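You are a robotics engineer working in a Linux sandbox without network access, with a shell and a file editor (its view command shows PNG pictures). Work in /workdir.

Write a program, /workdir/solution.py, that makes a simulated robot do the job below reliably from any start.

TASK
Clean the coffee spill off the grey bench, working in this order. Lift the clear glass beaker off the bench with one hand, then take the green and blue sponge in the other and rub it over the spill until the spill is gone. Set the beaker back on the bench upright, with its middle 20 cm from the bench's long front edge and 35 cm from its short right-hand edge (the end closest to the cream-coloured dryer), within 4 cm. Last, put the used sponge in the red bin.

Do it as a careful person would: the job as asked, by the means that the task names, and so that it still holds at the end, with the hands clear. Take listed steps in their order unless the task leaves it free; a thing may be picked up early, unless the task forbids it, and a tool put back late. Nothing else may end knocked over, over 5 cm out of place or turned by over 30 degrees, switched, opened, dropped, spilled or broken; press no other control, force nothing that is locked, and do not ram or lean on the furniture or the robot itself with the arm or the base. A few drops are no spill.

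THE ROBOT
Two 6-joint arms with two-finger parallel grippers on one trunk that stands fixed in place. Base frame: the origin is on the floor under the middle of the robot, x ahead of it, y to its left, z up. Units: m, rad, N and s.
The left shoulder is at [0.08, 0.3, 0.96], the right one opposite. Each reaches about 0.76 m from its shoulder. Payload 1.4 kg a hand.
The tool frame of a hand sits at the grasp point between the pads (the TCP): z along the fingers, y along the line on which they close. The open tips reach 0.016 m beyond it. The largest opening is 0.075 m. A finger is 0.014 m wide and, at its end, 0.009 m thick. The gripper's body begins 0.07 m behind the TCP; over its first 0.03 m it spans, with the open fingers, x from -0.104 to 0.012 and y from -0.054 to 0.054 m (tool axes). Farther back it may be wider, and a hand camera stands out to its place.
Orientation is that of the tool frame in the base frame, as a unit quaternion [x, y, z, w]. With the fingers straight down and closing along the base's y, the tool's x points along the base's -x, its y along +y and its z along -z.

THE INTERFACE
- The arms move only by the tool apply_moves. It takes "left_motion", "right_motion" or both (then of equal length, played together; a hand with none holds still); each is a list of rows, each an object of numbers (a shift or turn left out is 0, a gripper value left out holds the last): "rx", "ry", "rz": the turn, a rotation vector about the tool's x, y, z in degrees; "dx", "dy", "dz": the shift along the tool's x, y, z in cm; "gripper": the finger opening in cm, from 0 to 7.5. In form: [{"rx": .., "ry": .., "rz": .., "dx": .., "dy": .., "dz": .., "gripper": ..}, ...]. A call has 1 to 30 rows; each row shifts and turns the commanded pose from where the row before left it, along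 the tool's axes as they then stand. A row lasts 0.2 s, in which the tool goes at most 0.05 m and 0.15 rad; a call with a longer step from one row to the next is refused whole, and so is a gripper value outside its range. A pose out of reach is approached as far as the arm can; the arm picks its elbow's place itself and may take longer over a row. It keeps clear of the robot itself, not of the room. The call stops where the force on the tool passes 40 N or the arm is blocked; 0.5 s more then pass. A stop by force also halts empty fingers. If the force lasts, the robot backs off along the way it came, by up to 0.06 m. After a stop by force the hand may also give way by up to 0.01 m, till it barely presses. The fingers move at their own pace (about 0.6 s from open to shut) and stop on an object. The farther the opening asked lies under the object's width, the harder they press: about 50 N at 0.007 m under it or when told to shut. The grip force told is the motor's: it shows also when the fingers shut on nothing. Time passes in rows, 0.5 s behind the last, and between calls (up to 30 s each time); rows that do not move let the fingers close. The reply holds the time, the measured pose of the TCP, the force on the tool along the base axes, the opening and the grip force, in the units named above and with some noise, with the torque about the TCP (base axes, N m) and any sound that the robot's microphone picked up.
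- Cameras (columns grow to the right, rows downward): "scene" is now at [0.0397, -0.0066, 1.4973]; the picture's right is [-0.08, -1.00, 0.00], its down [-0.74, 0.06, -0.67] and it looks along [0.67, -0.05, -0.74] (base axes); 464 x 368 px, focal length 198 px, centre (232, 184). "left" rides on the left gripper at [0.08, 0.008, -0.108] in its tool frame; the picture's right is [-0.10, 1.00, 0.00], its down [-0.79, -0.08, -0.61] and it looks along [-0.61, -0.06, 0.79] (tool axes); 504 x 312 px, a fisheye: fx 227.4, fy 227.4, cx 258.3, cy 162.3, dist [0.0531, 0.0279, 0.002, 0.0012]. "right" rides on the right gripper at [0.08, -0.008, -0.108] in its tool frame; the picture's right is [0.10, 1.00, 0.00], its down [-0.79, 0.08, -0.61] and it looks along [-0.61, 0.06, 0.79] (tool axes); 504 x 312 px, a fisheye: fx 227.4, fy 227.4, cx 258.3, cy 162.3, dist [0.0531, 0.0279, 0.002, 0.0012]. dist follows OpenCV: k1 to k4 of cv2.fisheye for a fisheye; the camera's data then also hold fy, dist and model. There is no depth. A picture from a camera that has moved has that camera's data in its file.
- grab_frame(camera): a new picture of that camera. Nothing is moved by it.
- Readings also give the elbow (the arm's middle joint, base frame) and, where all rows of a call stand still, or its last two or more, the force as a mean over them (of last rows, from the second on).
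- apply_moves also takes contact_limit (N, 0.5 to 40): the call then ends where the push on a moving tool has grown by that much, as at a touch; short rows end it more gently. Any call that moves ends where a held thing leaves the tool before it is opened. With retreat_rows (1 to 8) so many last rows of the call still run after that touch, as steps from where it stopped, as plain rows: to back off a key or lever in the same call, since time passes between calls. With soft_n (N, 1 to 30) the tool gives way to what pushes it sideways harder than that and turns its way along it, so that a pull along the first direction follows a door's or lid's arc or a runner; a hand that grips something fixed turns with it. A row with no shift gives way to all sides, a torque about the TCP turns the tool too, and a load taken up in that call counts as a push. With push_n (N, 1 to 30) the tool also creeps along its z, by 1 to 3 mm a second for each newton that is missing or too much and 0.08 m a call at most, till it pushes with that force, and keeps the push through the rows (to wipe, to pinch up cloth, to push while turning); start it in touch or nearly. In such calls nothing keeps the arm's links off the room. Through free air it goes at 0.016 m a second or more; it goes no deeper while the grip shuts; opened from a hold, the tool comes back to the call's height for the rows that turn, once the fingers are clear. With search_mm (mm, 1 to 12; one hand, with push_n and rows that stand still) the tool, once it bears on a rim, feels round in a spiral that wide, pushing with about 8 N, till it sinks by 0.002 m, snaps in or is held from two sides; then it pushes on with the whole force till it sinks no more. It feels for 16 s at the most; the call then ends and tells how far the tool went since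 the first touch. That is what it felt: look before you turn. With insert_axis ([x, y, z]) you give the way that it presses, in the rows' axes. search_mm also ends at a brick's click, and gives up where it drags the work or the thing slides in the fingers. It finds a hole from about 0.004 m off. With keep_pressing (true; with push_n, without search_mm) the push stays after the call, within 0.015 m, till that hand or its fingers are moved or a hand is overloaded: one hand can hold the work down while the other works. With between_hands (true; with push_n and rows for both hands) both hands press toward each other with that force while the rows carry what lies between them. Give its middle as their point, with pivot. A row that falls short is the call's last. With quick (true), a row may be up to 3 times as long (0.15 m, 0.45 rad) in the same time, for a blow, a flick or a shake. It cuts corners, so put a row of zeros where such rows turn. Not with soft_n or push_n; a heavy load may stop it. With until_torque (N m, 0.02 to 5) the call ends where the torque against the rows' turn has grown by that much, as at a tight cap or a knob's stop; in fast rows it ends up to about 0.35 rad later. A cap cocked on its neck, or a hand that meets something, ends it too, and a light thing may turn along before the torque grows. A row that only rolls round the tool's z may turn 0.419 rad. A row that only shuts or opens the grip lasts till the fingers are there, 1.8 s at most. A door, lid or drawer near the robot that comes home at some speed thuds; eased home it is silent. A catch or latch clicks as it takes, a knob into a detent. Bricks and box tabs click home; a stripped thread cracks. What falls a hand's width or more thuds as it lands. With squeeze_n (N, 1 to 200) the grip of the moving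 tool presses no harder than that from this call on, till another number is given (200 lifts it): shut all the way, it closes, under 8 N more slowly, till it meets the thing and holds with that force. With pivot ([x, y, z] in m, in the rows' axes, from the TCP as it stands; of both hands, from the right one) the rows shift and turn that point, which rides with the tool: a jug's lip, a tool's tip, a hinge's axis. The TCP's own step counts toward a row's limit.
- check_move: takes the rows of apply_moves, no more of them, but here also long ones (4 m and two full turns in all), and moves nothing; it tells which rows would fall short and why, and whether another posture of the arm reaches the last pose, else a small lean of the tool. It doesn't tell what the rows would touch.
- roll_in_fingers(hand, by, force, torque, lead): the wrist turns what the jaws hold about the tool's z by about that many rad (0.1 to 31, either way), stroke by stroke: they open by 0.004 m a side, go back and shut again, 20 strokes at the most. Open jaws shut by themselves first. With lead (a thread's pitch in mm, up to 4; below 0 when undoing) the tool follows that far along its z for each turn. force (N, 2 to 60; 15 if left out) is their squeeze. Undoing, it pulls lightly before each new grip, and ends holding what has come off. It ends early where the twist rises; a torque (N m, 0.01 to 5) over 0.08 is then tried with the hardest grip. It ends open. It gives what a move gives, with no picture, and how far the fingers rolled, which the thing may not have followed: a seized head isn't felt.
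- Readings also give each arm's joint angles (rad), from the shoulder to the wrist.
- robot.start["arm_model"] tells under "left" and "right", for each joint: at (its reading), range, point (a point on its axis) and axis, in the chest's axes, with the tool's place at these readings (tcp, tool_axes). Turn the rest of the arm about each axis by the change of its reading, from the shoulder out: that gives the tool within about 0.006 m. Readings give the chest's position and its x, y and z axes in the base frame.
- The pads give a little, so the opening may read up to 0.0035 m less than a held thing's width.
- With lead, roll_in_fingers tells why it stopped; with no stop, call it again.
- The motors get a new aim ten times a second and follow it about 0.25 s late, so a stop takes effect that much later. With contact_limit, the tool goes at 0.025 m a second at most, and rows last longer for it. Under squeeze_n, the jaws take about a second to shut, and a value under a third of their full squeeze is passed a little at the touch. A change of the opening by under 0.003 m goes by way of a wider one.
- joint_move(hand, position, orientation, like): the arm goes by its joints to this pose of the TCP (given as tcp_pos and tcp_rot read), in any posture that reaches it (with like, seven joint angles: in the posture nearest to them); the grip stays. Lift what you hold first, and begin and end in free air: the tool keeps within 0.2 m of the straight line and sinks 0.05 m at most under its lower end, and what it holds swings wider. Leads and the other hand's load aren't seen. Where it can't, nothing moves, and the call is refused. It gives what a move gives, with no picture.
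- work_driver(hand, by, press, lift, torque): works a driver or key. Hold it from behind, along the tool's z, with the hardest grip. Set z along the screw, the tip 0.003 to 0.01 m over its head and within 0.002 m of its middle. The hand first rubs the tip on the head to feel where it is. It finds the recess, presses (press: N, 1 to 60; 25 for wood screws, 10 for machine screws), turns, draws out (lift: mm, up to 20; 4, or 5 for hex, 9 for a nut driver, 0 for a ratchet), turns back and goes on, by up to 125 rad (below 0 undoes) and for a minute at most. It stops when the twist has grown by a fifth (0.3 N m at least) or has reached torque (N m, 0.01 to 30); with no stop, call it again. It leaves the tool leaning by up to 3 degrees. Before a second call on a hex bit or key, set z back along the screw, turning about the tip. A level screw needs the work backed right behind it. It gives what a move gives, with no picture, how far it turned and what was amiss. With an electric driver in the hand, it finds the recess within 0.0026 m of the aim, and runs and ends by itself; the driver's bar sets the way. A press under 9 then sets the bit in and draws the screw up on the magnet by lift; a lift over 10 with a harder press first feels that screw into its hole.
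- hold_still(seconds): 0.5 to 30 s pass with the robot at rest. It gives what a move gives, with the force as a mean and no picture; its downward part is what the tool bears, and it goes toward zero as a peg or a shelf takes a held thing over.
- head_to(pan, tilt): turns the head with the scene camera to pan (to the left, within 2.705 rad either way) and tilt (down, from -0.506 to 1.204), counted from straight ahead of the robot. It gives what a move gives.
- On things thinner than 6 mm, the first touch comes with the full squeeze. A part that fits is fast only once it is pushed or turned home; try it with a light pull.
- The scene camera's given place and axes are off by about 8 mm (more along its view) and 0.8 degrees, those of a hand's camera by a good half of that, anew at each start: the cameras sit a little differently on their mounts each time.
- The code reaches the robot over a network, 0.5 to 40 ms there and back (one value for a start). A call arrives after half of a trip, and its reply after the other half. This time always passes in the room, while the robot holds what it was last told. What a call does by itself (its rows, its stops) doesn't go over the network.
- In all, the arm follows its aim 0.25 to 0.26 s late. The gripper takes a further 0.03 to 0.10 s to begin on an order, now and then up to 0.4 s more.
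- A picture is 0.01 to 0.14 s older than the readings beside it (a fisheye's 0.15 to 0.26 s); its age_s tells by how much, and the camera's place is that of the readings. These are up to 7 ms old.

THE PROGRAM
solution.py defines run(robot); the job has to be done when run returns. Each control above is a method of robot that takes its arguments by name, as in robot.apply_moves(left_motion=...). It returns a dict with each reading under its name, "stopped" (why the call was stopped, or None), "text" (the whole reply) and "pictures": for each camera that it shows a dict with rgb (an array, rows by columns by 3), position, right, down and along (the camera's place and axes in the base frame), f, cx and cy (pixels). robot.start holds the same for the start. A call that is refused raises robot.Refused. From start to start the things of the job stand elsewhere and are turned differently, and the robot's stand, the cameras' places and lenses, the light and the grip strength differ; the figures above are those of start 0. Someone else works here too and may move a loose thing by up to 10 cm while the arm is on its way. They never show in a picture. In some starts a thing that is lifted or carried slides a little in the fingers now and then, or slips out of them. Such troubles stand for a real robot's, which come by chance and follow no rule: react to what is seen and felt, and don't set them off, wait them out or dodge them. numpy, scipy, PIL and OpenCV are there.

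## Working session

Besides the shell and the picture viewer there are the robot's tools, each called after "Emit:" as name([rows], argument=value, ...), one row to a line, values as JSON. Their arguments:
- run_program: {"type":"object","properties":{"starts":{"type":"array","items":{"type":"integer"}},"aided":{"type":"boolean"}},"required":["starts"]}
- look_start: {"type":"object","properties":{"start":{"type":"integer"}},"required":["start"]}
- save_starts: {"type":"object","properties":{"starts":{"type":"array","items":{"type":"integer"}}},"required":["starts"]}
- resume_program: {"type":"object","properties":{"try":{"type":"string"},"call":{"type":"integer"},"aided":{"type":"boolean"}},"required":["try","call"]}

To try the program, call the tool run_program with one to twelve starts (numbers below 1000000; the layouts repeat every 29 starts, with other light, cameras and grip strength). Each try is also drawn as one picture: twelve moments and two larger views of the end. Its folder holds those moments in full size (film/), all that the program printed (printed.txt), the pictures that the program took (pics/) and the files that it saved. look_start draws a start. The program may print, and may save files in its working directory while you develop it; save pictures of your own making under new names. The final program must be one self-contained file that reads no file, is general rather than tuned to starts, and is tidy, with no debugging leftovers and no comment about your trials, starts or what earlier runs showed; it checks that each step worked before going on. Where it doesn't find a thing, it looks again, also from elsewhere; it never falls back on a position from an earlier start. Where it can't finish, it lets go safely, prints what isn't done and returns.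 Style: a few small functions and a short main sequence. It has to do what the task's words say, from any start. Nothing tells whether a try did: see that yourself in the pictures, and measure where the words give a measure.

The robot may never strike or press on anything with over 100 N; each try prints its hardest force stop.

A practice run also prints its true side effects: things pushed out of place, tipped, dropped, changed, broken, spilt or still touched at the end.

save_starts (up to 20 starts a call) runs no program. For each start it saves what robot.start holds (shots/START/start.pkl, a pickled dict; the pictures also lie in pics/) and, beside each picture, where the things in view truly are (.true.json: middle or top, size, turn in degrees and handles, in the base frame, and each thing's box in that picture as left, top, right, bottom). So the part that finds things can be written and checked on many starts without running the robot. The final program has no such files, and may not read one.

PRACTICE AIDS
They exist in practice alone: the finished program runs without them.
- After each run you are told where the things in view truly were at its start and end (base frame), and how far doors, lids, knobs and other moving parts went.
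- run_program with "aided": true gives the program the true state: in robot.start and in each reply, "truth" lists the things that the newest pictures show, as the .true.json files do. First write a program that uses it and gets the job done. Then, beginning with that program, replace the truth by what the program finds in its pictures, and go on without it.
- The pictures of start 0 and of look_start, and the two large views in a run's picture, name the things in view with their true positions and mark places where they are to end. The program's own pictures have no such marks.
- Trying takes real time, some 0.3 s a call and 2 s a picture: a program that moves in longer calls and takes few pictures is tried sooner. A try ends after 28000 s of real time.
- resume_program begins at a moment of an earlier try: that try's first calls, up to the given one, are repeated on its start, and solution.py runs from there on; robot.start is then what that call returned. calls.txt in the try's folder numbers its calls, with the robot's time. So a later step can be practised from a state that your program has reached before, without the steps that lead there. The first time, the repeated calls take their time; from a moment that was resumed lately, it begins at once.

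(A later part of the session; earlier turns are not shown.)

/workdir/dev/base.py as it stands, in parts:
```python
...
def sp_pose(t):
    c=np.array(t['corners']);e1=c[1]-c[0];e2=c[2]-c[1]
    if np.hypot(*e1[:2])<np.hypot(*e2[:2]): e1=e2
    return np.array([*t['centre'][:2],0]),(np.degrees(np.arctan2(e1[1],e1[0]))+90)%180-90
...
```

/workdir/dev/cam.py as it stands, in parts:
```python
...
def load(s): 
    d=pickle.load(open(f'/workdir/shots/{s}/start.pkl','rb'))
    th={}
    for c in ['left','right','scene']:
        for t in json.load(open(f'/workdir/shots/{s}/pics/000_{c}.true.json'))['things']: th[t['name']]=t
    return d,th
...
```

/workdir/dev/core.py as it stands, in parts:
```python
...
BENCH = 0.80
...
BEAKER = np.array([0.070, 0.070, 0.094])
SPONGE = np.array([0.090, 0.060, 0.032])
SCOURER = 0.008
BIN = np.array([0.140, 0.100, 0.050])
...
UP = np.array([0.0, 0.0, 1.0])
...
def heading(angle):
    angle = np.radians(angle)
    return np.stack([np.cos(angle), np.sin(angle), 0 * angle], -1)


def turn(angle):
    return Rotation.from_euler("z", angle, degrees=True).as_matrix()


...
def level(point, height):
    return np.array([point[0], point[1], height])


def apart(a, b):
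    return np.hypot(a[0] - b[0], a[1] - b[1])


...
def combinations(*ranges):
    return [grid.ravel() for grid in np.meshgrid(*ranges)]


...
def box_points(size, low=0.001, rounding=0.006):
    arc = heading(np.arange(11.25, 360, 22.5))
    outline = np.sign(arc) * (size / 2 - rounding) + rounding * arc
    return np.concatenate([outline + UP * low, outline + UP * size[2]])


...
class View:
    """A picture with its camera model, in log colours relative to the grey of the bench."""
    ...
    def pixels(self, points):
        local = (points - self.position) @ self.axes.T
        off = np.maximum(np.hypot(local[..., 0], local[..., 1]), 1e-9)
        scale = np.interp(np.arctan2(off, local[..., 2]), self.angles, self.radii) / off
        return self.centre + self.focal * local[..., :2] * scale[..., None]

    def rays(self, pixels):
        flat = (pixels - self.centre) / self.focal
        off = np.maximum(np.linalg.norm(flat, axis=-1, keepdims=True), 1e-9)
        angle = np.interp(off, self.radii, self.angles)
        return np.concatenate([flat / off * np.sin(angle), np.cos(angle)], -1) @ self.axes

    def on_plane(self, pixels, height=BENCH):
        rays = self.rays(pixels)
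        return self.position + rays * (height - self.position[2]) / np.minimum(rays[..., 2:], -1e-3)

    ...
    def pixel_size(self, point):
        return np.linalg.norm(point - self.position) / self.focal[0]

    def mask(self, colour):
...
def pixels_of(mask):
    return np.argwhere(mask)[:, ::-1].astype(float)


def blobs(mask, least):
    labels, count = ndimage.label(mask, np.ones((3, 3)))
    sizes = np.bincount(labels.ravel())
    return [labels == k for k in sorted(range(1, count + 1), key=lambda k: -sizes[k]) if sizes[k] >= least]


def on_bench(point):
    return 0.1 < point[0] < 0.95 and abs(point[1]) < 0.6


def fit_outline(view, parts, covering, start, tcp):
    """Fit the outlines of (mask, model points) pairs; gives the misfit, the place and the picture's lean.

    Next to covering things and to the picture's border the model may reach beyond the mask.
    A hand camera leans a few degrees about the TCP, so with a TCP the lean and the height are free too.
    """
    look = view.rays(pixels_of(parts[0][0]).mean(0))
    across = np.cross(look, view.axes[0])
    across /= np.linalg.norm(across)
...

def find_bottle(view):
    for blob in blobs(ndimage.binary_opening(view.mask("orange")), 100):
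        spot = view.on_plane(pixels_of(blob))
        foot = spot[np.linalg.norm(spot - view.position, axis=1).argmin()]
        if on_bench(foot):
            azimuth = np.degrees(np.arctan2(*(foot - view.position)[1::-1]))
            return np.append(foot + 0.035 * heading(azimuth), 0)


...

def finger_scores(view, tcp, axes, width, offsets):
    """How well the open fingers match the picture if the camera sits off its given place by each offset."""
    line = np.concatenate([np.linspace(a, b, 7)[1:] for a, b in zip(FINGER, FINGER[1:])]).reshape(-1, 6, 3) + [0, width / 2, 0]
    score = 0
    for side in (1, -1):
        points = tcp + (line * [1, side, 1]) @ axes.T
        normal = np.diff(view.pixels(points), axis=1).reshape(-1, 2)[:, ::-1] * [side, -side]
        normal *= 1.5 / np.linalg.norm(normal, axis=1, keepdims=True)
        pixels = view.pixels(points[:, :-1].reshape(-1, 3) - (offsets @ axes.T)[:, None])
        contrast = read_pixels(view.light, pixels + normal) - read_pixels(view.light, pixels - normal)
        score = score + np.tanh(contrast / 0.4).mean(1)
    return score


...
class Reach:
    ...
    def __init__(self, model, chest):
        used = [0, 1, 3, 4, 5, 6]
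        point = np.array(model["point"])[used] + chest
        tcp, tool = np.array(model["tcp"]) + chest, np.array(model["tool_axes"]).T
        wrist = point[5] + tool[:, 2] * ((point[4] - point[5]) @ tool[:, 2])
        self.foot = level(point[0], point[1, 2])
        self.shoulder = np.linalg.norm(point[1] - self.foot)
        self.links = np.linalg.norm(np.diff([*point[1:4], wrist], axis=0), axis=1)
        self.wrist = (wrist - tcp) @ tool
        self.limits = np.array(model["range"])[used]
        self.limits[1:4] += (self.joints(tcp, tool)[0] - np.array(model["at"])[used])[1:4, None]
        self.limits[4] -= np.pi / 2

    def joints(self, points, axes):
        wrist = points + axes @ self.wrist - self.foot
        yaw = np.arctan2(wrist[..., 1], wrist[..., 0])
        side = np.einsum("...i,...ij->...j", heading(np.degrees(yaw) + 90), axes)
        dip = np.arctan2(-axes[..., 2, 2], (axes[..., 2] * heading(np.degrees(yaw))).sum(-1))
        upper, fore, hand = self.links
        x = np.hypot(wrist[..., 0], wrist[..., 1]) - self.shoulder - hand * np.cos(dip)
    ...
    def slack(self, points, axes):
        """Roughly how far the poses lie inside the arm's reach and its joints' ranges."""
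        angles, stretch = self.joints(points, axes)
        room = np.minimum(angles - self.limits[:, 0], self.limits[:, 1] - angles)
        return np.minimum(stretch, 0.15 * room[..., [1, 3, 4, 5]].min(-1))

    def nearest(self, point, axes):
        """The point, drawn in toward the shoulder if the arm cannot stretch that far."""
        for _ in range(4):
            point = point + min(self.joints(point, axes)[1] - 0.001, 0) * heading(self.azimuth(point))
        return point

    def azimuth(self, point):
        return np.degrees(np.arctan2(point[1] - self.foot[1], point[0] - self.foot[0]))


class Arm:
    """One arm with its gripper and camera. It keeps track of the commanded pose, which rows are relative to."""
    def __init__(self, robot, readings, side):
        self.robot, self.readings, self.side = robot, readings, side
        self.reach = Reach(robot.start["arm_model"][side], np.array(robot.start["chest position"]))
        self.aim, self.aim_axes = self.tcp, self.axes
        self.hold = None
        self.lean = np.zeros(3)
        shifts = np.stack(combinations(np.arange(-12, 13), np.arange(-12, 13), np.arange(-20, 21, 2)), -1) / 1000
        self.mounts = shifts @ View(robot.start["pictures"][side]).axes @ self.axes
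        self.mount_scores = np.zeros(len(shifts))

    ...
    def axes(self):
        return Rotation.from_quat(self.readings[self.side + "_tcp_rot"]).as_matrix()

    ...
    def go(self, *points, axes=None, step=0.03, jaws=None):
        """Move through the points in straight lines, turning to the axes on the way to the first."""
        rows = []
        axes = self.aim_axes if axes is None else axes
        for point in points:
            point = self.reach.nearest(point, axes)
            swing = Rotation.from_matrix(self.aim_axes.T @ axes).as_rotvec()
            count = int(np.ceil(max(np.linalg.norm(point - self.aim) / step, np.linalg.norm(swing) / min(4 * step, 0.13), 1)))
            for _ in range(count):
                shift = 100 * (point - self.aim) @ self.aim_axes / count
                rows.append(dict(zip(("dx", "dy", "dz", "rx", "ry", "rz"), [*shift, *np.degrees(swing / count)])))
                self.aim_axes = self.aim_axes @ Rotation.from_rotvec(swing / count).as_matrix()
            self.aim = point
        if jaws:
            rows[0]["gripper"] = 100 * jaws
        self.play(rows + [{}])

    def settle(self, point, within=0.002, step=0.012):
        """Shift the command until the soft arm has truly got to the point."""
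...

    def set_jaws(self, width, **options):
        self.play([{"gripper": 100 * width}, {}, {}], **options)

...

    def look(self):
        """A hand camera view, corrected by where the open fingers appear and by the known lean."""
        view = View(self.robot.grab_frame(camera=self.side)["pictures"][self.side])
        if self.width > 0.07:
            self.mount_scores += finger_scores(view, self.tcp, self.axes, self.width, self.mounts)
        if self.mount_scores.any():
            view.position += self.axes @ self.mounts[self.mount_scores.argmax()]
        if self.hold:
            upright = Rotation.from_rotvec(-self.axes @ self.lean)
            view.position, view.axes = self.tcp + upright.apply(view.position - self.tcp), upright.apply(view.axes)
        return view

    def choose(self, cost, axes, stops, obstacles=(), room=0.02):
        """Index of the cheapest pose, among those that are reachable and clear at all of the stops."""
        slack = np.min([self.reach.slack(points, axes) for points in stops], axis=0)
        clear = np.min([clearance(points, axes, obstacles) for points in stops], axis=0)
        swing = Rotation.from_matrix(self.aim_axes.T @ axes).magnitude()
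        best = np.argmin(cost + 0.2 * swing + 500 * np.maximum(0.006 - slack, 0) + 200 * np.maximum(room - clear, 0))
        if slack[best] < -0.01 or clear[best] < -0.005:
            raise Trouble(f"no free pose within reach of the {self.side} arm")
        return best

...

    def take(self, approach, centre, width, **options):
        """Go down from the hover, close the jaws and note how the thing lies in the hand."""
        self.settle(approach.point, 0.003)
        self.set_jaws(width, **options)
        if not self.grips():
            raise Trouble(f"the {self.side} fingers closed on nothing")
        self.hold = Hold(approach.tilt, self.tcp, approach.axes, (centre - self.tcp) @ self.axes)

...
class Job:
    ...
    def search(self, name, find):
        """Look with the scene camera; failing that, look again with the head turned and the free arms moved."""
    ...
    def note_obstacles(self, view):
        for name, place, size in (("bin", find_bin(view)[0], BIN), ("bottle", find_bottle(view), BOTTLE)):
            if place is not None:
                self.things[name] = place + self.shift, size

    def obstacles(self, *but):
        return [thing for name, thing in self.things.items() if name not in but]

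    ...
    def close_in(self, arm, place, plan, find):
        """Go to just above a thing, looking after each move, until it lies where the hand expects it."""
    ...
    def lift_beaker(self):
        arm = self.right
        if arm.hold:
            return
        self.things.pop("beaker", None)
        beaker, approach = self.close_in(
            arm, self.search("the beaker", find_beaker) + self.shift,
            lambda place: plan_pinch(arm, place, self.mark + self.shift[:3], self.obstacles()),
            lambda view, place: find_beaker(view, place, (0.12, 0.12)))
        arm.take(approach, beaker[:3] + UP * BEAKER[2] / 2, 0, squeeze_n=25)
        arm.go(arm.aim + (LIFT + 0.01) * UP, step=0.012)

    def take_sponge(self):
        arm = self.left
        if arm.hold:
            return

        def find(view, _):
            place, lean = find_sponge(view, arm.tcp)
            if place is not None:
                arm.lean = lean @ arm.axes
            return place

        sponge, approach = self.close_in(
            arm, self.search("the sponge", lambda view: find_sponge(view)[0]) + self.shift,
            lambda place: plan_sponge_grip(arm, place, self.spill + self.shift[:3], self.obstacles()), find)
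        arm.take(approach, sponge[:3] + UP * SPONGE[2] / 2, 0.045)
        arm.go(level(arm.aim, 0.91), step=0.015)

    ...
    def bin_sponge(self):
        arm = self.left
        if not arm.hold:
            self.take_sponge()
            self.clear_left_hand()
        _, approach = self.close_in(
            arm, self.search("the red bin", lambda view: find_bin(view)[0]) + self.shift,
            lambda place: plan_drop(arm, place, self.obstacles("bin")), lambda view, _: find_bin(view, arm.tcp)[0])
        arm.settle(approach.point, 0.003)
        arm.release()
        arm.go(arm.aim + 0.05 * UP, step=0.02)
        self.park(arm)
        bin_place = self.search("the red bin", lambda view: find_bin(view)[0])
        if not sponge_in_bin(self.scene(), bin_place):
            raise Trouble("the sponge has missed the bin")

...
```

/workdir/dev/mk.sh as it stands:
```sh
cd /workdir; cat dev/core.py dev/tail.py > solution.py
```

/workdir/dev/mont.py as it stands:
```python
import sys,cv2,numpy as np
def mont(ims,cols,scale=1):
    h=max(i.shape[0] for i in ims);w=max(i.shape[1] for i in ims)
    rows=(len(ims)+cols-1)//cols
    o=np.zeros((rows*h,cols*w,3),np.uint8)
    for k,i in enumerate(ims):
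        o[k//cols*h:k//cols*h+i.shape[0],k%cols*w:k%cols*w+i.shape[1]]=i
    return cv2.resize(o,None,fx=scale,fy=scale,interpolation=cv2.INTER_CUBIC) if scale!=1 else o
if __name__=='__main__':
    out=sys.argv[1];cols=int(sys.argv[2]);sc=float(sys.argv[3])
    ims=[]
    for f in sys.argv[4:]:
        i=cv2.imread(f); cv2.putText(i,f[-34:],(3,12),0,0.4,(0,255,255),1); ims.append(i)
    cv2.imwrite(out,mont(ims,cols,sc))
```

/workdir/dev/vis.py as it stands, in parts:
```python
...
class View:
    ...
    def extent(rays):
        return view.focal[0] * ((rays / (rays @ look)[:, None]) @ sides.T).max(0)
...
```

View /workdir/v/a.png

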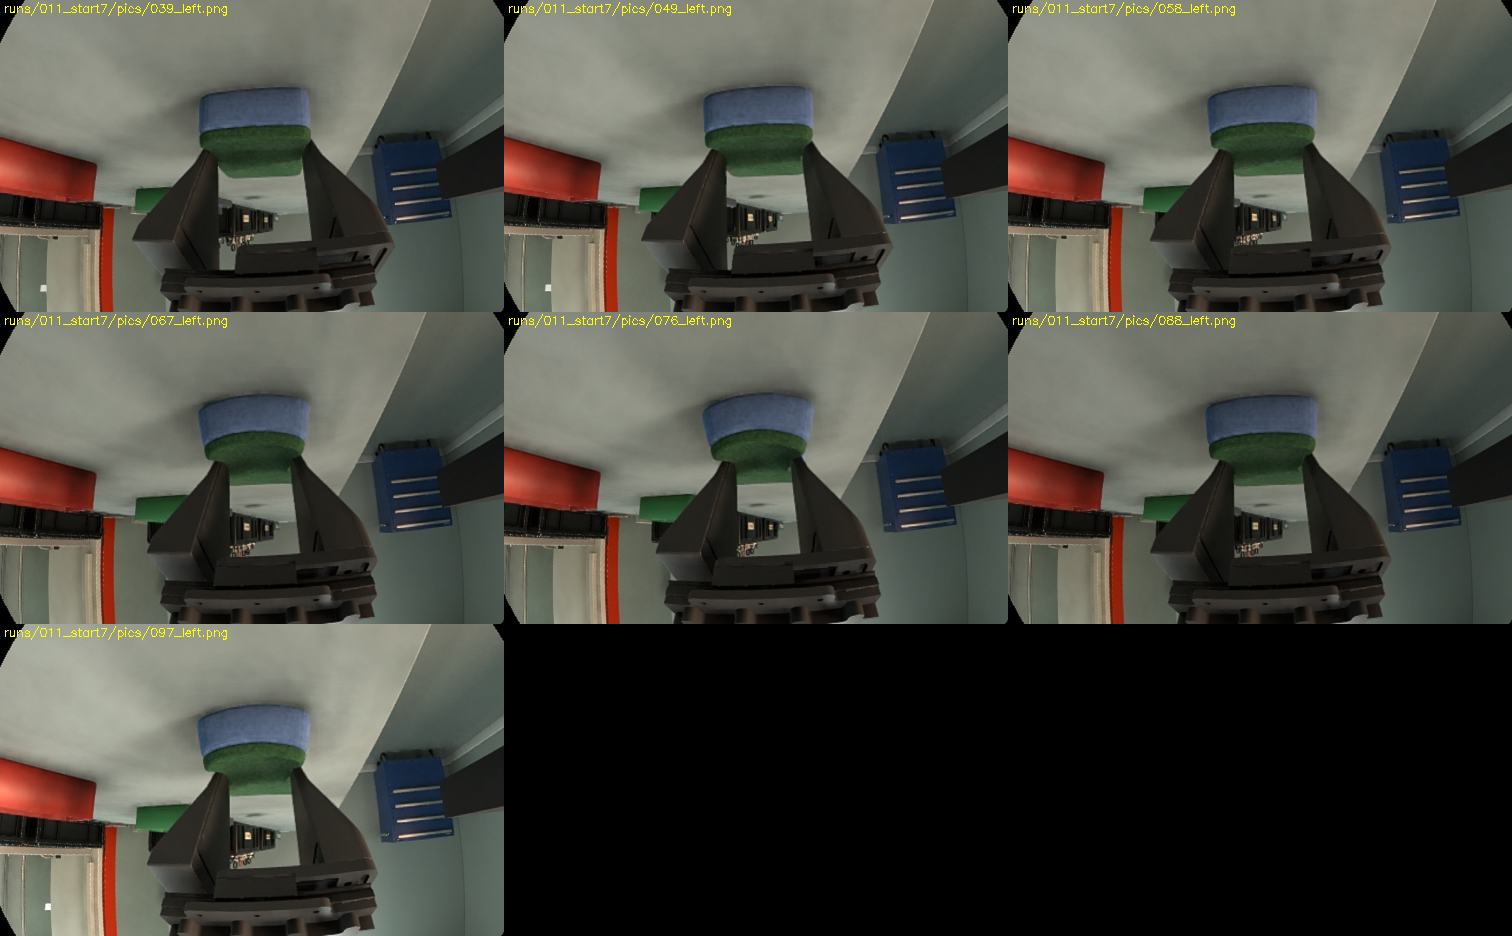

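```bash
cd /workdir && cat > dev/t16.py <<'EOF'
import sys,pickle,time;sys.path.insert(0,'dev')
from core import *
np.set_printoptions(precision=1,suppress=True,linewidth=200)
def room_lean(view,rgb,dbg=None):
    grey=cv2.cvtColor(rgb,cv2.COLOR_RGB2GRAY)
    grey=np.clip(70*(view.light+2.6),0,255).astype(np.uint8)
    seg=cv2.createLineSegmentDetector().detect(grey)[0].reshape(-1,2,2).astype(float)
    mid=seg.mean(1);L=np.linalg.norm(seg[:,0]-seg[:,1],axis=1)
    du=np.abs(mid[:,0]-view.centre[0])
    keep=(L>10)&~((du<175)&(mid[:,1]>125+np.maximum(du-70,0)*0.9))&(np.linalg.norm(mid-view.centre,axis=1)<250)
    seg,L=seg[keep],L[keep]
    n=np.cross(view.rays(seg[:,0]),view.rays(seg[:,1]));n/=np.linalg.norm(n,axis=1,keepdims=True)
    def score(w,s):
        R=Rotation.from_rotvec(w).as_matrix()
        r=np.abs(np.einsum('kij,nj->kni',R,n)).min(2)
        return (L*np.exp(-(r/s)**2/2)).sum(1)/L.sum()*np.exp(-(w**2).sum(1)/2/0.3**2)
    w=np.zeros(3)
    for step,s,k in((0.02,0.02,8),(0.005,0.012,4)):
        g=w+np.stack(combinations(*[np.arange(-k,k+1)*step]*3),-1);sc=score(g,s);w=g[sc.argmax()]
    return w,sc.max(),len(L),seg
if __name__=='__main__':
  for r in sys.argv[1:]:
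    Lg=pickle.load(open(f'runs/{r}/log.pkl','rb'));print(r)
    for i,l in enumerate(Lg):
        for h in('left','right'):
            if h in l['pictures'] and (l['call']=='grab_frame' or i==0):
                v=View(l['pictures'][h]);t0=time.time();w,sc,n,_=room_lean(v,l['pictures'][h]['rgb'])
                A=Rotation.from_quat(l[h+'_tcp_rot']).as_matrix();e=Rotation.from_matrix(A).as_euler('ZYZ',degrees=True)
                az=np.degrees(l[h+'_joint angles'][0])
                print('%3d %s %-14s az %4.0f tilt %2.0f roll %4.0f arm %4.0f | world'%(i,h[0],l.get('where',['',''])[-2][:14],e[0],180-e[1],e[2],az),np.degrees(-w),'tool',np.degrees(-w@A),'armframe',np.degrees(-w@turn(az)),'sc %.2f n %d %.2fs'%(sc,n,time.time()-t0))
EOF
python3 dev/t16.py 008_start0 010_start4 010_start11 010_start7
```

```text
008_start0
  0 l                az  153 tilt  1 roll  154 arm    0 | world [-0.3  3.2 -0.3] tool [0.3 3.1 0.3] armframe [-0.3  3.2 -0.3] sc 0.58 n 83 0.14s
  0 r                az  -90 tilt  1 roll  -90 arm  -37 | world [ 2.9  1.4 -2.6] tool [-2.9  1.5  2.6] armframe [ 1.4  2.9 -2.6] sc 0.49 n 63 0.09s
  9 r close_in       az  -12 tilt 30 roll    0 arm   -0 | world [ 3.2  2.3 -1.1] tool [-1.7  2.9  2.3] armframe [ 3.1  2.3 -1.1] sc 0.45 n 98 0.13s
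 20 l close_in       az   31 tilt 34 roll   -1 arm   15 | world [ 0.6  2.9 -0.3] tool [-1.5  2.1  1.4] armframe [ 1.3  2.6 -0.3] sc 0.53 n 77 0.11s
 27 l view_spill     az  -32 tilt 45 roll    0 arm   33 | world [ 0.3  2.3 -0.9] tool [ 1.3  2.1 -0.1] armframe [ 1.5  1.8 -0.9] sc 0.48 n 94 0.12s
 34 l view_spill     az  -34 tilt 43 roll    0 arm   33 | world [-0.6  0.3 -0.9] tool [ 1.1 -0.1  0.2] armframe [-0.3  0.6 -0.9] sc 0.69 n 48 0.07s
 41 l view_spill     az  -33 tilt 46 roll    0 arm   34 | world [-1.4 -0.9 -0.9] tool [ 1.1 -1.5  0.1] armframe [-1.7  0.1 -0.9] sc 0.72 n 41 0.06s
 59 l bin_sponge     az   -8 tilt 45 roll   -0 arm    8 | world [ 0.3  2.6 -0. ] tool [ 0.   2.6 -0.1] armframe [0.7 2.5 0. ] sc 0.51 n 96 0.13s
010_start4
  0 l                az   56 tilt  0 roll   57 arm    0 | world [-0.  -0.   0.3] tool [-0.   0.  -0.3] armframe [0.  0.  0.3] sc 0.53 n 73 0.10s
  0 r                az  -56 tilt  0 roll  -56 arm   -0 | world [-1.4 -0.9 -3.2] tool [ 1.4 -0.8  3.2] armframe [-1.4 -0.9 -3.2] sc 0.68 n 50 0.07s
  9 r close_in       az   -3 tilt 26 roll    0 arm    8 | world [ 0.6 -1.1 -4. ] tool [ 1.2 -1.1  3.9] armframe [ 0.4 -1.2 -4. ] sc 0.35 n 107 0.14s
 12 r close_in       az   -4 tilt 24 roll    0 arm   11 | world [ 0.6 -1.1 -5.2] tool [ 1.5 -1.1  5. ] armframe [ 0.3 -1.2 -5.2] sc 0.35 n 101 0.14s
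 20 l close_in       az  -97 tilt 45 roll    1 arm   13 | world [-0.3 -0.  -0. ] tool [-0.  -0.3  0. ] armframe [-0.3  0.1  0. ] sc 0.62 n 83 0.11s
 22 l close_in       az -101 tilt 45 roll   -0 arm   14 | world [-0.3 -0.3 -0.3] tool [-0.  -0.2  0.4] armframe [-0.3 -0.2 -0.3] sc 0.65 n 80 0.11s
 28 l view_spill     az  -40 tilt 45 roll    0 arm   39 | world [-1.1 -0.   0.3] tool [ 0.4 -0.7 -0.8] armframe [-0.9  0.7  0.3] sc 0.44 n 68 0.10s
 35 l view_spill     az  -41 tilt 43 roll    0 arm   41 | world [-1.7 -0.   0.9] tool [ 0.3 -1.1 -1.5] armframe [-1.3  1.1  0.9] sc 0.51 n 55 0.08s
 42 l view_spill     az  -41 tilt 44 roll    0 arm   41 | world [-1.1  0.3  0.3] tool [ 0.6 -0.5 -0.9] armframe [-0.7  1.   0.3] sc 0.57 n 54 0.08s
 54 l close_in       az    0 tilt 50 roll   -0 arm    9 | world [-0.6 -0.3  0.6] tool [-0.1 -0.3 -0.8] armframe [-0.6 -0.2  0.6] sc 0.60 n 106 0.14s
 56 l close_in       az   -6 tilt 50 roll   -0 arm    6 | world [-0.6 -0.6 -0. ] tool [ 0.3 -0.6 -0.4] armframe [-0.6 -0.5  0. ] sc 0.58 n 92 0.12s
010_start11
  0 l                az   26 tilt  1 roll   27 arm    0 | world [ 2.9  6.  -0. ] tool [-2.8  6.   0. ] armframe [2.9 6.  0. ] sc 0.53 n 90 0.13s
  0 r                az  -11 tilt  1 roll  -11 arm  -40 | world [-2.9 -0.   3.4] tool [ 2.8 -0.  -3.5] armframe [-2.2 -1.8  3.4] sc 0.47 n 46 0.07s
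  9 r close_in       az   -9 tilt 27 roll    0 arm    3 | world [-2.6 -2.9  2.6] tool [ 0.7 -3.2 -3.3] armframe [-2.7 -2.7  2.6] sc 0.44 n 82 0.11s
 13 r close_in       az   -7 tilt 27 roll    1 arm   10 | world [-2.  -2.9  2.6] tool [ 0.2 -3.1 -3. ] armframe [-2.5 -2.5  2.6] sc 0.41 n 87 0.11s
 21 l close_in       az  -31 tilt 34 roll    0 arm   38 | world [4.9 3.4 0.3] tool [-2.1  5.5  1.1] armframe [ 6.  -0.3  0.3] sc 0.55 n 73 0.10s
 24 l close_in       az  -31 tilt 34 roll    0 arm   35 | world [4.6 3.7 0.9] tool [-2.1  5.6  0.4] armframe [5.9 0.5 0.9] sc 0.54 n 64 0.09s
 29 l view_spill     az  -34 tilt 44 roll    0 arm   35 | world [4.  4.  1.1] tool [-1.6  5.6 -0.1] armframe [5.6 1.  1.1] sc 0.48 n 91 0.12s
 36 l view_spill     az  -33 tilt 46 roll    0 arm   33 | world [3.7 3.7 1.1] tool [-1.6  5.2 -0. ] armframe [5.1 1.1 1.1] sc 0.55 n 66 0.09s
 43 l view_spill     az  -33 tilt 46 roll    0 arm   33 | world [4.3 4.6 1.1] tool [-1.6  6.2  0. ] armframe [6.1 1.5 1.1] sc 0.49 n 66 0.09s
 59 l close_in       az   31 tilt 60 roll  -53 arm   13 | world [2.3 5.7 1.7] tool [-5.4 -0.9  3.4] armframe [3.5 5.1 1.7] sc 0.59 n 98 0.18s
 70 l close_in       az   16 tilt 50 roll  -75 arm    8 | world [2.  5.7 1.4] tool [-5.6 -2.   1.8] armframe [2.8 5.4 1.4] sc 0.51 n 104 0.19s
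 81 l close_in       az   31 tilt 61 roll  -53 arm   13 | world [2.  5.4 2. ] tool [-5.3 -1.   3. ] armframe [3.2 4.8 2. ] sc 0.60 n 101 0.14s
 83 l close_in       az   19 tilt 55 roll  -74 arm    7 | world [1.7 4.9 1.4] tool [-4.7 -1.8  1.8] armframe [2.3 4.6 1.4] sc 0.54 n 102 0.13s
 85 l close_in       az   24 tilt 65 roll  -74 arm   11 | world [1.7 5.7 1.7] tool [-5.2 -1.9  2.8] armframe [2.7 5.3 1.7] sc 0.47 n 108 0.15s
010_start7
  0 l                az  -45 tilt  0 roll  -45 arm   -0 | world [-1.7 -0.3 -1.1] tool [ 1.7 -0.3  1.1] armframe [-1.7 -0.3 -1.1] sc 0.43 n 52 0.07s
  0 r                az  -90 tilt  1 roll  -90 arm  -39 | world [-1.4 -1.4  3.4] tool [ 1.4 -1.5 -3.4] armframe [-0.2 -2.   3.4] sc 0.54 n 64 0.09s
  9 r close_in       az   -5 tilt 25 roll    1 arm    6 | world [-0.9 -1.7  3.2] tool [-0.7 -1.8 -3.2] armframe [-1.  -1.6  3.2] sc 0.36 n 95 0.13s
 12 r close_in       az   -5 tilt 25 roll    1 arm   11 | world [-0.6 -1.7  3.4] tool [-1.1 -1.7 -3.3] armframe [-0.9 -1.6  3.4] sc 0.45 n 90 0.13s
 20 l close_in       az   79 tilt 34 roll   -1 arm   28 | world [-2.  2. -0.] tool [-1.4  2.3  0.9] armframe [-0.8  2.7  0. ] sc 0.54 n 64 0.09s
 23 l close_in       az   80 tilt 34 roll    1 arm   29 | world [-2.   2.3 -0. ] tool [-1.6  2.4  1.1] armframe [-0.6  3.   0. ] sc 0.58 n 63 0.09s
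 33 l close_in       az   80 tilt 34 roll   -0 arm   27 | world [-2.   2.3  0.3] tool [-1.8  2.4  0.8] armframe [-0.7  3.   0.3] sc 0.53 n 70 0.09s
 35 l close_in       az   80 tilt 34 roll   -1 arm   29 | world [-2.   2.3 -0. ] tool [-1.6  2.4  1.1] armframe [-0.6  3.   0. ] sc 0.56 n 61 0.08s
 45 l close_in       az   81 tilt 34 roll   -1 arm   27 | world [-2.   2.3 -0. ] tool [-1.7  2.3  1.1] armframe [-0.8  3.   0. ] sc 0.52 n 79 0.11s
 47 l close_in       az   81 tilt 34 roll   -0 arm   29 | world [-1.7  2.3 -0.3] tool [-1.5  2.1  1.3] armframe [-0.4  2.8 -0.3] sc 0.61 n 62 0.09s
 58 l close_in       az   79 tilt 34 roll   -1 arm   27 | world [-2.   2.3 -0. ] tool [-1.6  2.4  1. ] armframe [-0.7  3.   0. ] sc 0.53 n 77 0.10s
 61 l close_in       az   80 tilt 34 roll   -1 arm   29 | world [-1.7  2.3 -0.3] tool [-1.5  2.1  1.3] armframe [-0.4  2.8 -0.3] sc 0.58 n 64 0.09s
```

```bash
cd /workdir && cp dev/core.py dev/core_v2.py && python3 - <<'EOF'
s=open('dev/core.py').read()
def rep(a,b,n=1):
    global s
    assert s.count(a)==n,(a,s.count(a))
    s=s.replace(a,b)
a=s.index('def fit_outline(');b=s.index('def find_bottle(')
s=s[:a]+'''def fit_outline(view, parts, covering, start, leeway):
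    """Fit the outlines of (mask, model points) pairs, with some leeway in height; gives the misfit and the place.

    Next to covering things and to the picture's border the model may reach beyond the mask.
    """
    look = view.rays(pixels_of(parts[0][0]).mean(0))
    across = np.cross(look, view.axes[0])
    across /= np.linalg.norm(across)
    sides = heading(np.arange(0, 360, 7.5))[:, :2] @ np.array([across, np.cross(look, across)])
    covering = ndimage.binary_opening(covering & ~parts[0][0], np.ones((3, 3)))
    covering = ndimage.binary_dilation(covering, np.ones((3, 3)), iterations=3, border_value=1)

    def extents(rays):
        return view.focal[0] * (rays / (rays @ look)[:, None] @ sides.T)

    rims = [mask & ~ndimage.binary_erosion(mask) for mask, _ in parts]
    reached = [extents(view.rays(pixels_of(rim))) for rim in rims]
    seen = np.concatenate([extent.max(0) + 0.3 for extent in reached])
    free = np.concatenate([~covering[rim][extent.argmax(0)] for rim, extent in zip(rims, reached)])

    def misfit(x):
        origin = np.array([x[0], x[1], BENCH + leeway * x[2]]) - view.position
        gaps = np.concatenate([extents(model @ turn(x[3]).T + origin).max(0) for _, model in parts]) - seen
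        return np.append(np.where(free, gaps, np.minimum(gaps, 0)), x[2])

    fits = [optimize.least_squares(misfit, [*start[:2], 0, yaw], x_scale=[0.003, 0.003, 1, 3], loss="soft_l1",
                                   f_scale=0.7, max_nfev=40) for yaw in (0, 45, 90, 135)]
    best = min(fits, key=lambda fit: fit.cost)
    error = np.abs(best.fun[:-1]).sum() / free.sum() * view.pixel_size(start) if free.mean() > 0.3 else np.inf
    return error, best.x * [1, 1, leeway, 1] + [0, 0, BENCH, 0]


def best_fit(fits, limit):
    error, place = min(fits, key=lambda fit: fit[0], default=(np.inf, None))
    return place if error < limit else None


def find_sponge(view, close=False):
    green, blue = view.mask("green"), view.mask("blue")
    fits = []
    for whole in blobs(ndimage.binary_closing(green | blue, iterations=2), 60):
        spot = view.on_plane(pixels_of(whole), BENCH + SPONGE[2] / 2)
        top = blobs(whole & green, 40)
        if top and (whole & blue).sum() > 3 and on_bench(spot.mean(0)) and np.ptp(spot, axis=0).max() > 0.05:
            parts = [(whole, box_points(SPONGE)), (top[0], box_points(SPONGE, SPONGE[2] - SCOURER))]
            fits.append(fit_outline(view, parts, view.light < -0.6, np.median(spot, axis=0), 0.004 * close))
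    return best_fit(fits, 0.0015 if close else 0.004)


def find_bin(view, close=False):
    covering = (view.light < -0.6) | view.mask("green") | view.mask("blue")
    fits = []
    for whole in blobs(ndimage.binary_closing(view.mask("red")), 150):
        spot = view.on_plane(pixels_of(whole), BENCH + BIN[2] / 2)
        if on_bench(spot.mean(0)) and np.ptp(spot, axis=0).max() > 0.07:
            fits.append(fit_outline(view, [(whole, box_points(BIN))], covering, np.median(spot, axis=0), 0.004 * close))
    return best_fit(fits, 0.005)


'''+s[b:]
rep('def finger_scores(','''def find_lean(view, expected):
    """The turn that squares a hand camera's view with the room, most of whose straight lines follow the base axes."""
    ends = cv2.createLineSegmentDetector().detect(np.clip(70 * (view.light + 2.6), 0, 255).astype(np.uint8))[0]
    ends = np.reshape([] if ends is None else ends, (-1, 2, 2)).astype(float)
    column, row = (ends.mean(1) - view.centre).T
    length = np.linalg.norm(ends[:, 0] - ends[:, 1], axis=1)
    on_gripper = (np.abs(column) < 175) & (row > 0.9 * np.maximum(np.abs(column) - 70, 0) - 37)
    used = (length > 10) & ~on_gripper & (np.hypot(column, row) < 250)
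    normals = np.cross(view.rays(ends[used, 0]), view.rays(ends[used, 1]))
    normals /= np.linalg.norm(normals, axis=1, keepdims=True)
    lean = expected
    for step, count, blur in ((0.02, 8, 0.03), (0.005, 4, 0.017)):
        turns = lean + np.stack(combinations(*[step * np.arange(-count, count + 1)] * 3), -1)
        off = np.abs(Rotation.from_rotvec(turns).as_matrix() @ normals.T).min(1)
        score = (np.exp(-(off / blur) ** 2) @ length[used] + 1) * np.exp(-((turns - expected) ** 2).sum(1) / 0.3 ** 2)
        lean = turns[score.argmax()]
    return lean


def finger_scores(''')
rep('''        self.limits[4] -= np.pi / 2
''','''        self.limits[4] -= np.pi / 2
        self.lean = np.zeros(3)  # turn from the hand as it is read to the hand as it is, with the arm pointing ahead

    def as_read(self, points, axes):
        """The axes to command, so that the hand truly takes the given ones."""
        swing = turn(self.azimuth(points))
        return Rotation.from_rotvec(-swing @ self.lean).as_matrix() @ axes
''')
rep('''        angles, stretch = self.joints(points, axes)
''','''        angles, stretch = self.joints(points, self.as_read(points, axes))
''')
rep('''    def azimuth(self, point):
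        return np.degrees(np.arctan2(point[1] - self.foot[1], point[0] - self.foot[0]))''','''    def azimuth(self, points):
        return np.degrees(np.arctan2(points[..., 1] - self.foot[1], points[..., 0] - self.foot[0]))''')
rep('''    return Rotation.from_euler("z", angle, degrees=True).as_matrix()''','''    return Rotation.from_rotvec(np.multiply.outer(np.radians(angle), UP)).as_matrix()''')
rep('''        self.lean = np.zeros(3)
        shifts''','''        shifts''')
rep('''        axes = self.aim_axes if axes is None else axes
        for point in points:
            point = self.reach.nearest(point, axes)
            swing = Rotation.from_matrix(self.aim_axes.T @ axes).as_rotvec()
            count = int(np.ceil(max(np.linalg.norm(point - self.aim) / step, np.linalg.norm(swing) / min(4 * step, 0.13), 1)))
''','''        axes = self.aim_axes if axes is None else self.reach.as_read(points[-1], axes)
        for point in points:
            point = self.reach.nearest(point, axes)
            swing = Rotation.from_matrix(self.aim_axes.T @ axes).as_rotvec()
            bend = np.abs(self.reach.joints(point, axes)[0] - self.reach.joints(self.aim, self.aim_axes)[0])[2]
            count = int(max(np.linalg.norm(point - self.aim) / step, np.linalg.norm(swing) / min(4 * step, 0.13), bend / 0.15)) + 1
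''')
a=s.index('    def look(self):');b=s.index('    def choose(')
s=s[:a]+'''    def look(self):
        """A hand camera view, shifted by where the open fingers appear and turned square with the room."""
        self.pause(0.5)
        view = View(self.robot.grab_frame(camera=self.side)["pictures"][self.side])
        if self.width > 0.07:
            self.mount_scores += finger_scores(view, self.tcp, self.axes, self.width, self.mounts)
        if self.mount_scores.any():
            view.position += self.axes @ self.mounts[self.mount_scores.argmax()]
        swing = turn(self.reach.azimuth(self.tcp))
        lean = find_lean(view, swing @ self.reach.lean)
        self.reach.lean, square = lean @ swing, Rotation.from_rotvec(lean)
        view.position, view.axes = self.tcp + square.apply(view.position - self.tcp), square.apply(view.axes)
        return view

'''+s[b:]
rep('''    def set_jaws(''','''    def pause(self, seconds):
        self.readings.update(self.robot.hold_still(seconds=seconds))

    def set_jaws(''')
rep('''    def take(self, approach, centre, width, **options):
        """Go down from the hover, close the jaws and note how the thing lies in the hand."""
        self.settle(approach.point, 0.003)
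        self.set_jaws(width, **options)
''','''    def take(self, approach, centre, squeeze):
        """Go down from the hover, close the jaws and note how the thing lies in the hand."""
        self.settle(approach.point, 0.003)
        self.set_jaws(0, squeeze_n=squeeze)
''')
rep('(centre - self.tcp) @ self.axes)','(centre - self.tcp) @ approach.axes)')
rep('UP * BEAKER[2] / 2, 0, squeeze_n=25)','UP * BEAKER[2] / 2, squeeze=25)')
rep('UP * SPONGE[2] / 2, 0.045)','UP * SPONGE[2] / 2, squeeze=6)')
a=s.index('\n        def find(view, _):');b=s.index('        sponge, approach = self.close_in(')
s=s[:a]+s[b:]
rep('self.search("the sponge", lambda view: find_sponge(view)[0])','self.search("the sponge", find_sponge)')
rep('self.obstacles()), find)','self.obstacles()),\n            lambda view, _: find_sponge(view, close=True))')
rep('lambda view: find_bin(view)[0])','find_bin)',2)
rep('find_bin(view, arm.tcp)[0]','find_bin(view, close=True)')
rep('find_bin(view)[0], BIN','find_bin(view), BIN')
open('dev/core.py','w').write(s)
EOF
cat > dev/lg.py <<'EOF'
import sys,pickle,glob;sys.path.insert(0,'/workdir/dev')
import core
from core import *
from base import sp_pose
np.set_printoptions(precision=1,suppress=True,linewidth=220)
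def views(run,hand):
    """corrected hand views of a logged run"""
    L=pickle.load(open(f'/workdir/runs/{run}/log.pkl','rb'))
    class Rb:
        start=L[0];cur=None
        @classmethod
        def hold_still(c,seconds): return {}
        @classmethod
        def grab_frame(c,camera): return c.cur
    rd=dict(L[0]);arm=Arm(Rb,rd,hand)
    for i,l in enumerate(L):
        if l['call']=='grab_frame' and hand in l['pictures']:
            rd.update(l);Rb.cur=l
            yield i,l,arm,arm.look(),{t['name']:t for t in l.get('truth',[])}
EOF
cat > dev/t17.py <<'EOF'
from lg import *
core_best=core.best_fit
last=[]
def bf(f,l): last[:]=[min([x[0] for x in f],default=9)];return core_best(f,1)
core.best_fit=bf
for run in sys.argv[1:]:
    print(run)
    for i,l,arm,v,th in views(run,'left'):
        w=l.get('where',['']*3)
        o='%3d %-22s lean %s'%(i,'>'.join(w[:2])[:22],np.degrees(arm.reach.lean))
        if arm.width>.07 and 'sponge' in th:
            p=find_sponge(v,True);c,az=sp_pose(th['sponge'])
            if p is not None:o+=' sponge %s yaw %.1f err %.2f'%((p[:3]-level(c,.8))*1000,(p[3]-az+90)%180-90,last[0]*1000)
        if 'reject bin' in th:
            p=find_bin(v,True);t=th['reject bin']
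            if p is not None:o+=' bin %s yaw %.1f err %.2f d %.2f'%((p[:3]-level(t['centre'],.8))*1000,(p[3]-t['yaw'])%180-90,last[0]*1000,apart(p,arm.tcp))
        if arm.width<.07 and 'sponge' in th:o+=' held %s'%((np.array(th['sponge']['centre'])-arm.tcp)*1000)
        print(o)
EOF
cd dev && python3 t17.py 008_start0 010_start4 010_start11 010_start7 007_start20
```

```text
008_start0
 20 take_sponge>close_in   lean [-0.1 -2.9  0.3] sponge [-2.1 -0.6 -5.6] yaw 0.3 err 0.48 bin [ 12.5   2.7 -10.7] yaw 1.1 err 0.46 d 0.28
 27 wipe>view_spill        lean [ 0.9 -1.9  0.6] bin [11.2  0.5 -4.2] yaw 0.1 err 0.53 d 0.28 held [ 19.1 -16.1  -6.1]
 34 wipe>view_spill        lean [0.7 0.  0.9] bin [18.6 -1.3 13.6] yaw 2.7 err 0.58 d 0.29 held [  5.4  -6.6 -29.4]
 41 wipe>view_spill        lean [0.8 1.4 0.9] held [-10.8   4.1 -38.3]
 59 persist>bin_sponge     lean [ 0.2 -2.4  0.3] bin [ 7.1 -1.3 -6.4] yaw 1.3 err 0.48 d 0.02 held [23.2 -3.1 -4.3]
010_start4
 20 take_sponge>close_in   lean [0.3 0.1 0. ] sponge [-0.   5.8  4.9] yaw -1.3 err 0.96
 22 take_sponge>close_in   lean [0.1 0.4 0.3] sponge [-0.5  4.   4.1] yaw -1.6 err 0.92
 28 wipe>view_spill        lean [ 0.8  0.9 -0.6] held [ 36.9 -24.3 -18.7]
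 35 wipe>view_spill        lean [ 1.2  1.3 -1.1] held [ 35.6 -23.4 -24.9]
 42 wipe>view_spill        lean [ 1.2  0.5 -0.3] held [ 35.9 -24.1 -23.9]
 54 bin_sponge>close_in    lean [ 0.6  0.4 -0.6] bin [ 4.5 -2.9  1.2] yaw -1.2 err 0.28 d 0.07 held [ 45.6   3.2 -15.3]
 56 bin_sponge>close_in    lean [ 0.6  0.7 -0.3] bin [5.4 0.1 0.1] yaw 0.3 err 0.79 d 0.04 held [ 45.1  -4.  -15.1]
010_start11
 21 take_sponge>close_in   lean [-1.8 -5.7 -0.3] sponge [ 2.7 11.8 -7.7] yaw 1.7 err 0.57 bin [ 11.6  16.6 -14.1] yaw 1.0 err 0.57 d 0.43
 24 take_sponge>close_in   lean [-1.8 -5.7 -0.9] sponge [ 3.7 12.3 -9.8] yaw 1.4 err 0.50
 29 wipe>view_spill        lean [-0.9 -5.4 -1.1] bin [ 12.7   8.9 -15.7] yaw 0.6 err 0.41 d 0.37 held [ 13.7 -19.8   4.5]
 36 wipe>view_spill        lean [-1.1 -5.2 -1.1] held [-28.2   9.1 -20.7]
 43 wipe>view_spill        lean [-1.1 -6.2 -1.1] bin [ 64.7 -19.9   3.7] yaw -0.2 err 0.52 d 0.38 held [-29.4   9.9 -16.8]
 59 bin_sponge>close_in    lean [-1.4 -6.  -2. ] bin [ 19.8   5.6 -24.8] yaw 2.8 err 0.57 d 0.08 held [ 8.9 21.4  9.1]
 70 bin_sponge>close_in    lean [-1.4 -6.  -1.4] bin [ 13.3   0.5 -29.3] yaw 0.2 err 0.24 d 0.08 held [ 9.  17.7  4.2]
 81 bin_sponge>close_in    lean [-1.4 -5.7 -1.7] bin [ 12.7  -1.5 -19. ] yaw -1.4 err 0.66 d 0.07 held [ 8.8 21.6  9.5]
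 83 bin_sponge>close_in    lean [-1.2 -5.4 -1.4] bin [ 15.8  -2.3 -20.9] yaw 0.6 err 0.16 d 0.06 held [ 8.  17.4  7.6]
 85 bin_sponge>close_in    lean [-0.8 -6.2 -2. ] bin [ 16.9  -3.6 -34. ] yaw 0.7 err 0.12 d 0.02 held [ 6.  22.3 23.3]
010_start7
 20 take_sponge>close_in   lean [ 2.3 -1.3  0.3] sponge [-5.  -4.9 -0.4] yaw -0.7 err 0.64 bin [ 3.4  3.  -5.7] yaw 0.9 err 0.37 d 0.29
 23 take_sponge>close_in   lean [ 2.7 -1.5  0. ] sponge [-5.6 -5.9 -0.4] yaw -0.6 err 0.64 bin [-3.9 -4.9 -5.4] yaw -17.0 err 0.91 d 0.30
 33 take_sponge>close_in   lean [ 2.7 -1.5 -0.3] sponge [-4.3 -4.4  0.3] yaw -0.1 err 0.62 bin [ 3.2  0.2 -4.1] yaw -0.9 err 0.26 d 0.29
 35 take_sponge>close_in   lean [ 2.7 -1.5  0. ] sponge [-4.9 -5.1 -0.8] yaw 0.3 err 0.64 bin [ 3.1 -0.5 -3.9] yaw -1.9 err 0.35 d 0.30
 45 take_sponge>close_in   lean [ 2.7 -1.5  0. ] sponge [-4.2 -4.9 -0.1] yaw -0.5 err 0.57 bin [ 3.5  2.1 -4.9] yaw -0.9 err 0.35 d 0.28
 47 take_sponge>close_in   lean [ 2.4 -1.6  0.3] sponge [-5.4 -5.9 -0.8] yaw 0.1 err 0.73 bin [12.3  9.4 -6.1] yaw 0.5 err 0.41 d 0.31
 58 take_sponge>close_in   lean [ 2.7 -1.5  0. ] sponge [-4.4 -5.2 -0. ] yaw -0.4 err 0.62 bin [ 3.8  1.6 -4.3] yaw 0.5 err 0.39 d 0.29
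 61 take_sponge>close_in   lean [ 2.4 -1.6  0.3] sponge [-5.4 -6.1 -1.1] yaw 0.1 err 0.73 bin [12.5  8.  -6.5] yaw -0.4 err 0.68 d 0.31
007_start20Traceback (most recent call last):
  File "/workdir/dev/t17.py", line 8, in <module>
    for i,l,arm,v,th in views(run,'left'):
                        ~~~~~^^^^^^^^^^^^
  File "/workdir/dev/lg.py", line 17, in views
    if l['call']=='grab_frame' and hand in l['pictures']:
       ~^^^^^^^^
KeyError: 'call'
```

```bash
cd /workdir/dev && cat > t18.py <<'EOF'
from lg import *
from mont import mont
last=[];cb=core.best_fit
def bf(f,l): last[:]=[min([x[0] for x in f],default=9)];return cb(f,1)
core.best_fit=bf
ims=[]
for run,idx in (('010_start11',[6,56,91]),('010_start4',[6,65]),('008_start0',[6,66]),('010_start7',[6])):
    L=pickle.load(open(f'/workdir/runs/{run}/log.pkl','rb'))
    for i in idx:
        p=L[i]['pictures']['scene'];v=View(p);t=[t for t in L[i]['truth'] if t['name']=='reject bin'][0]
        f=find_bin(v);print(run,i,f if f is None else (f*1000),last,[int(b.sum()) for b in blobs(ndimage.binary_closing(v.mask('red')),30)])
        c=v.pixels(np.array(t['centre'])).astype(int);sl=np.s_[c[1]-22:c[1]+22,c[0]-28:c[0]+28]
        im=p['rgb'][sl][...,::-1];m=np.stack([v.mask(k)[sl] for k in('blue','green','red')],-1).astype(np.uint8)*255
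        ims+=[cv2.resize(a,None,fx=6,fy=6,interpolation=cv2.INTER_NEAREST) for a in(im,m)]
cv2.imwrite('../v/a.png',mont(ims,4))
EOF
python3 t18.py
```

```text
010_start11 6 [  754.5   204.2   800.  77537.6] [np.float64(0.005556349259905856)] [440, 285, 160, 35]
010_start11 56 [  752.2   206.5   800.  75054.5] [np.float64(0.00424948660717973)] [546, 223, 85]
010_start11 91 [  757.6   208.4   800.  73838.2] [np.float64(0.004152459496617432)] [309, 229, 171, 39]
010_start4 6 [ 739.5  243.6  800.  -921.8] [np.float64(0.0020505739975459256)] [668, 236, 111]
010_start4 65 [  739.1   243.4   800.  -1169.1] [np.float64(0.002398907218995541)] [448, 252, 114]
008_start0 6 [   706.5    219.7    800.  -10503.8] [np.float64(0.0012181787390847373)] [642, 305, 40]
008_start0 66 [   706.3    220.1    800.  169759.2] [np.float64(0.001246596544266492)] [410, 297, 54]
010_start7 6 [  728.9   177.1   800.  98246.6] [np.float64(0.0011867391178019908)] [817, 292, 92]
```

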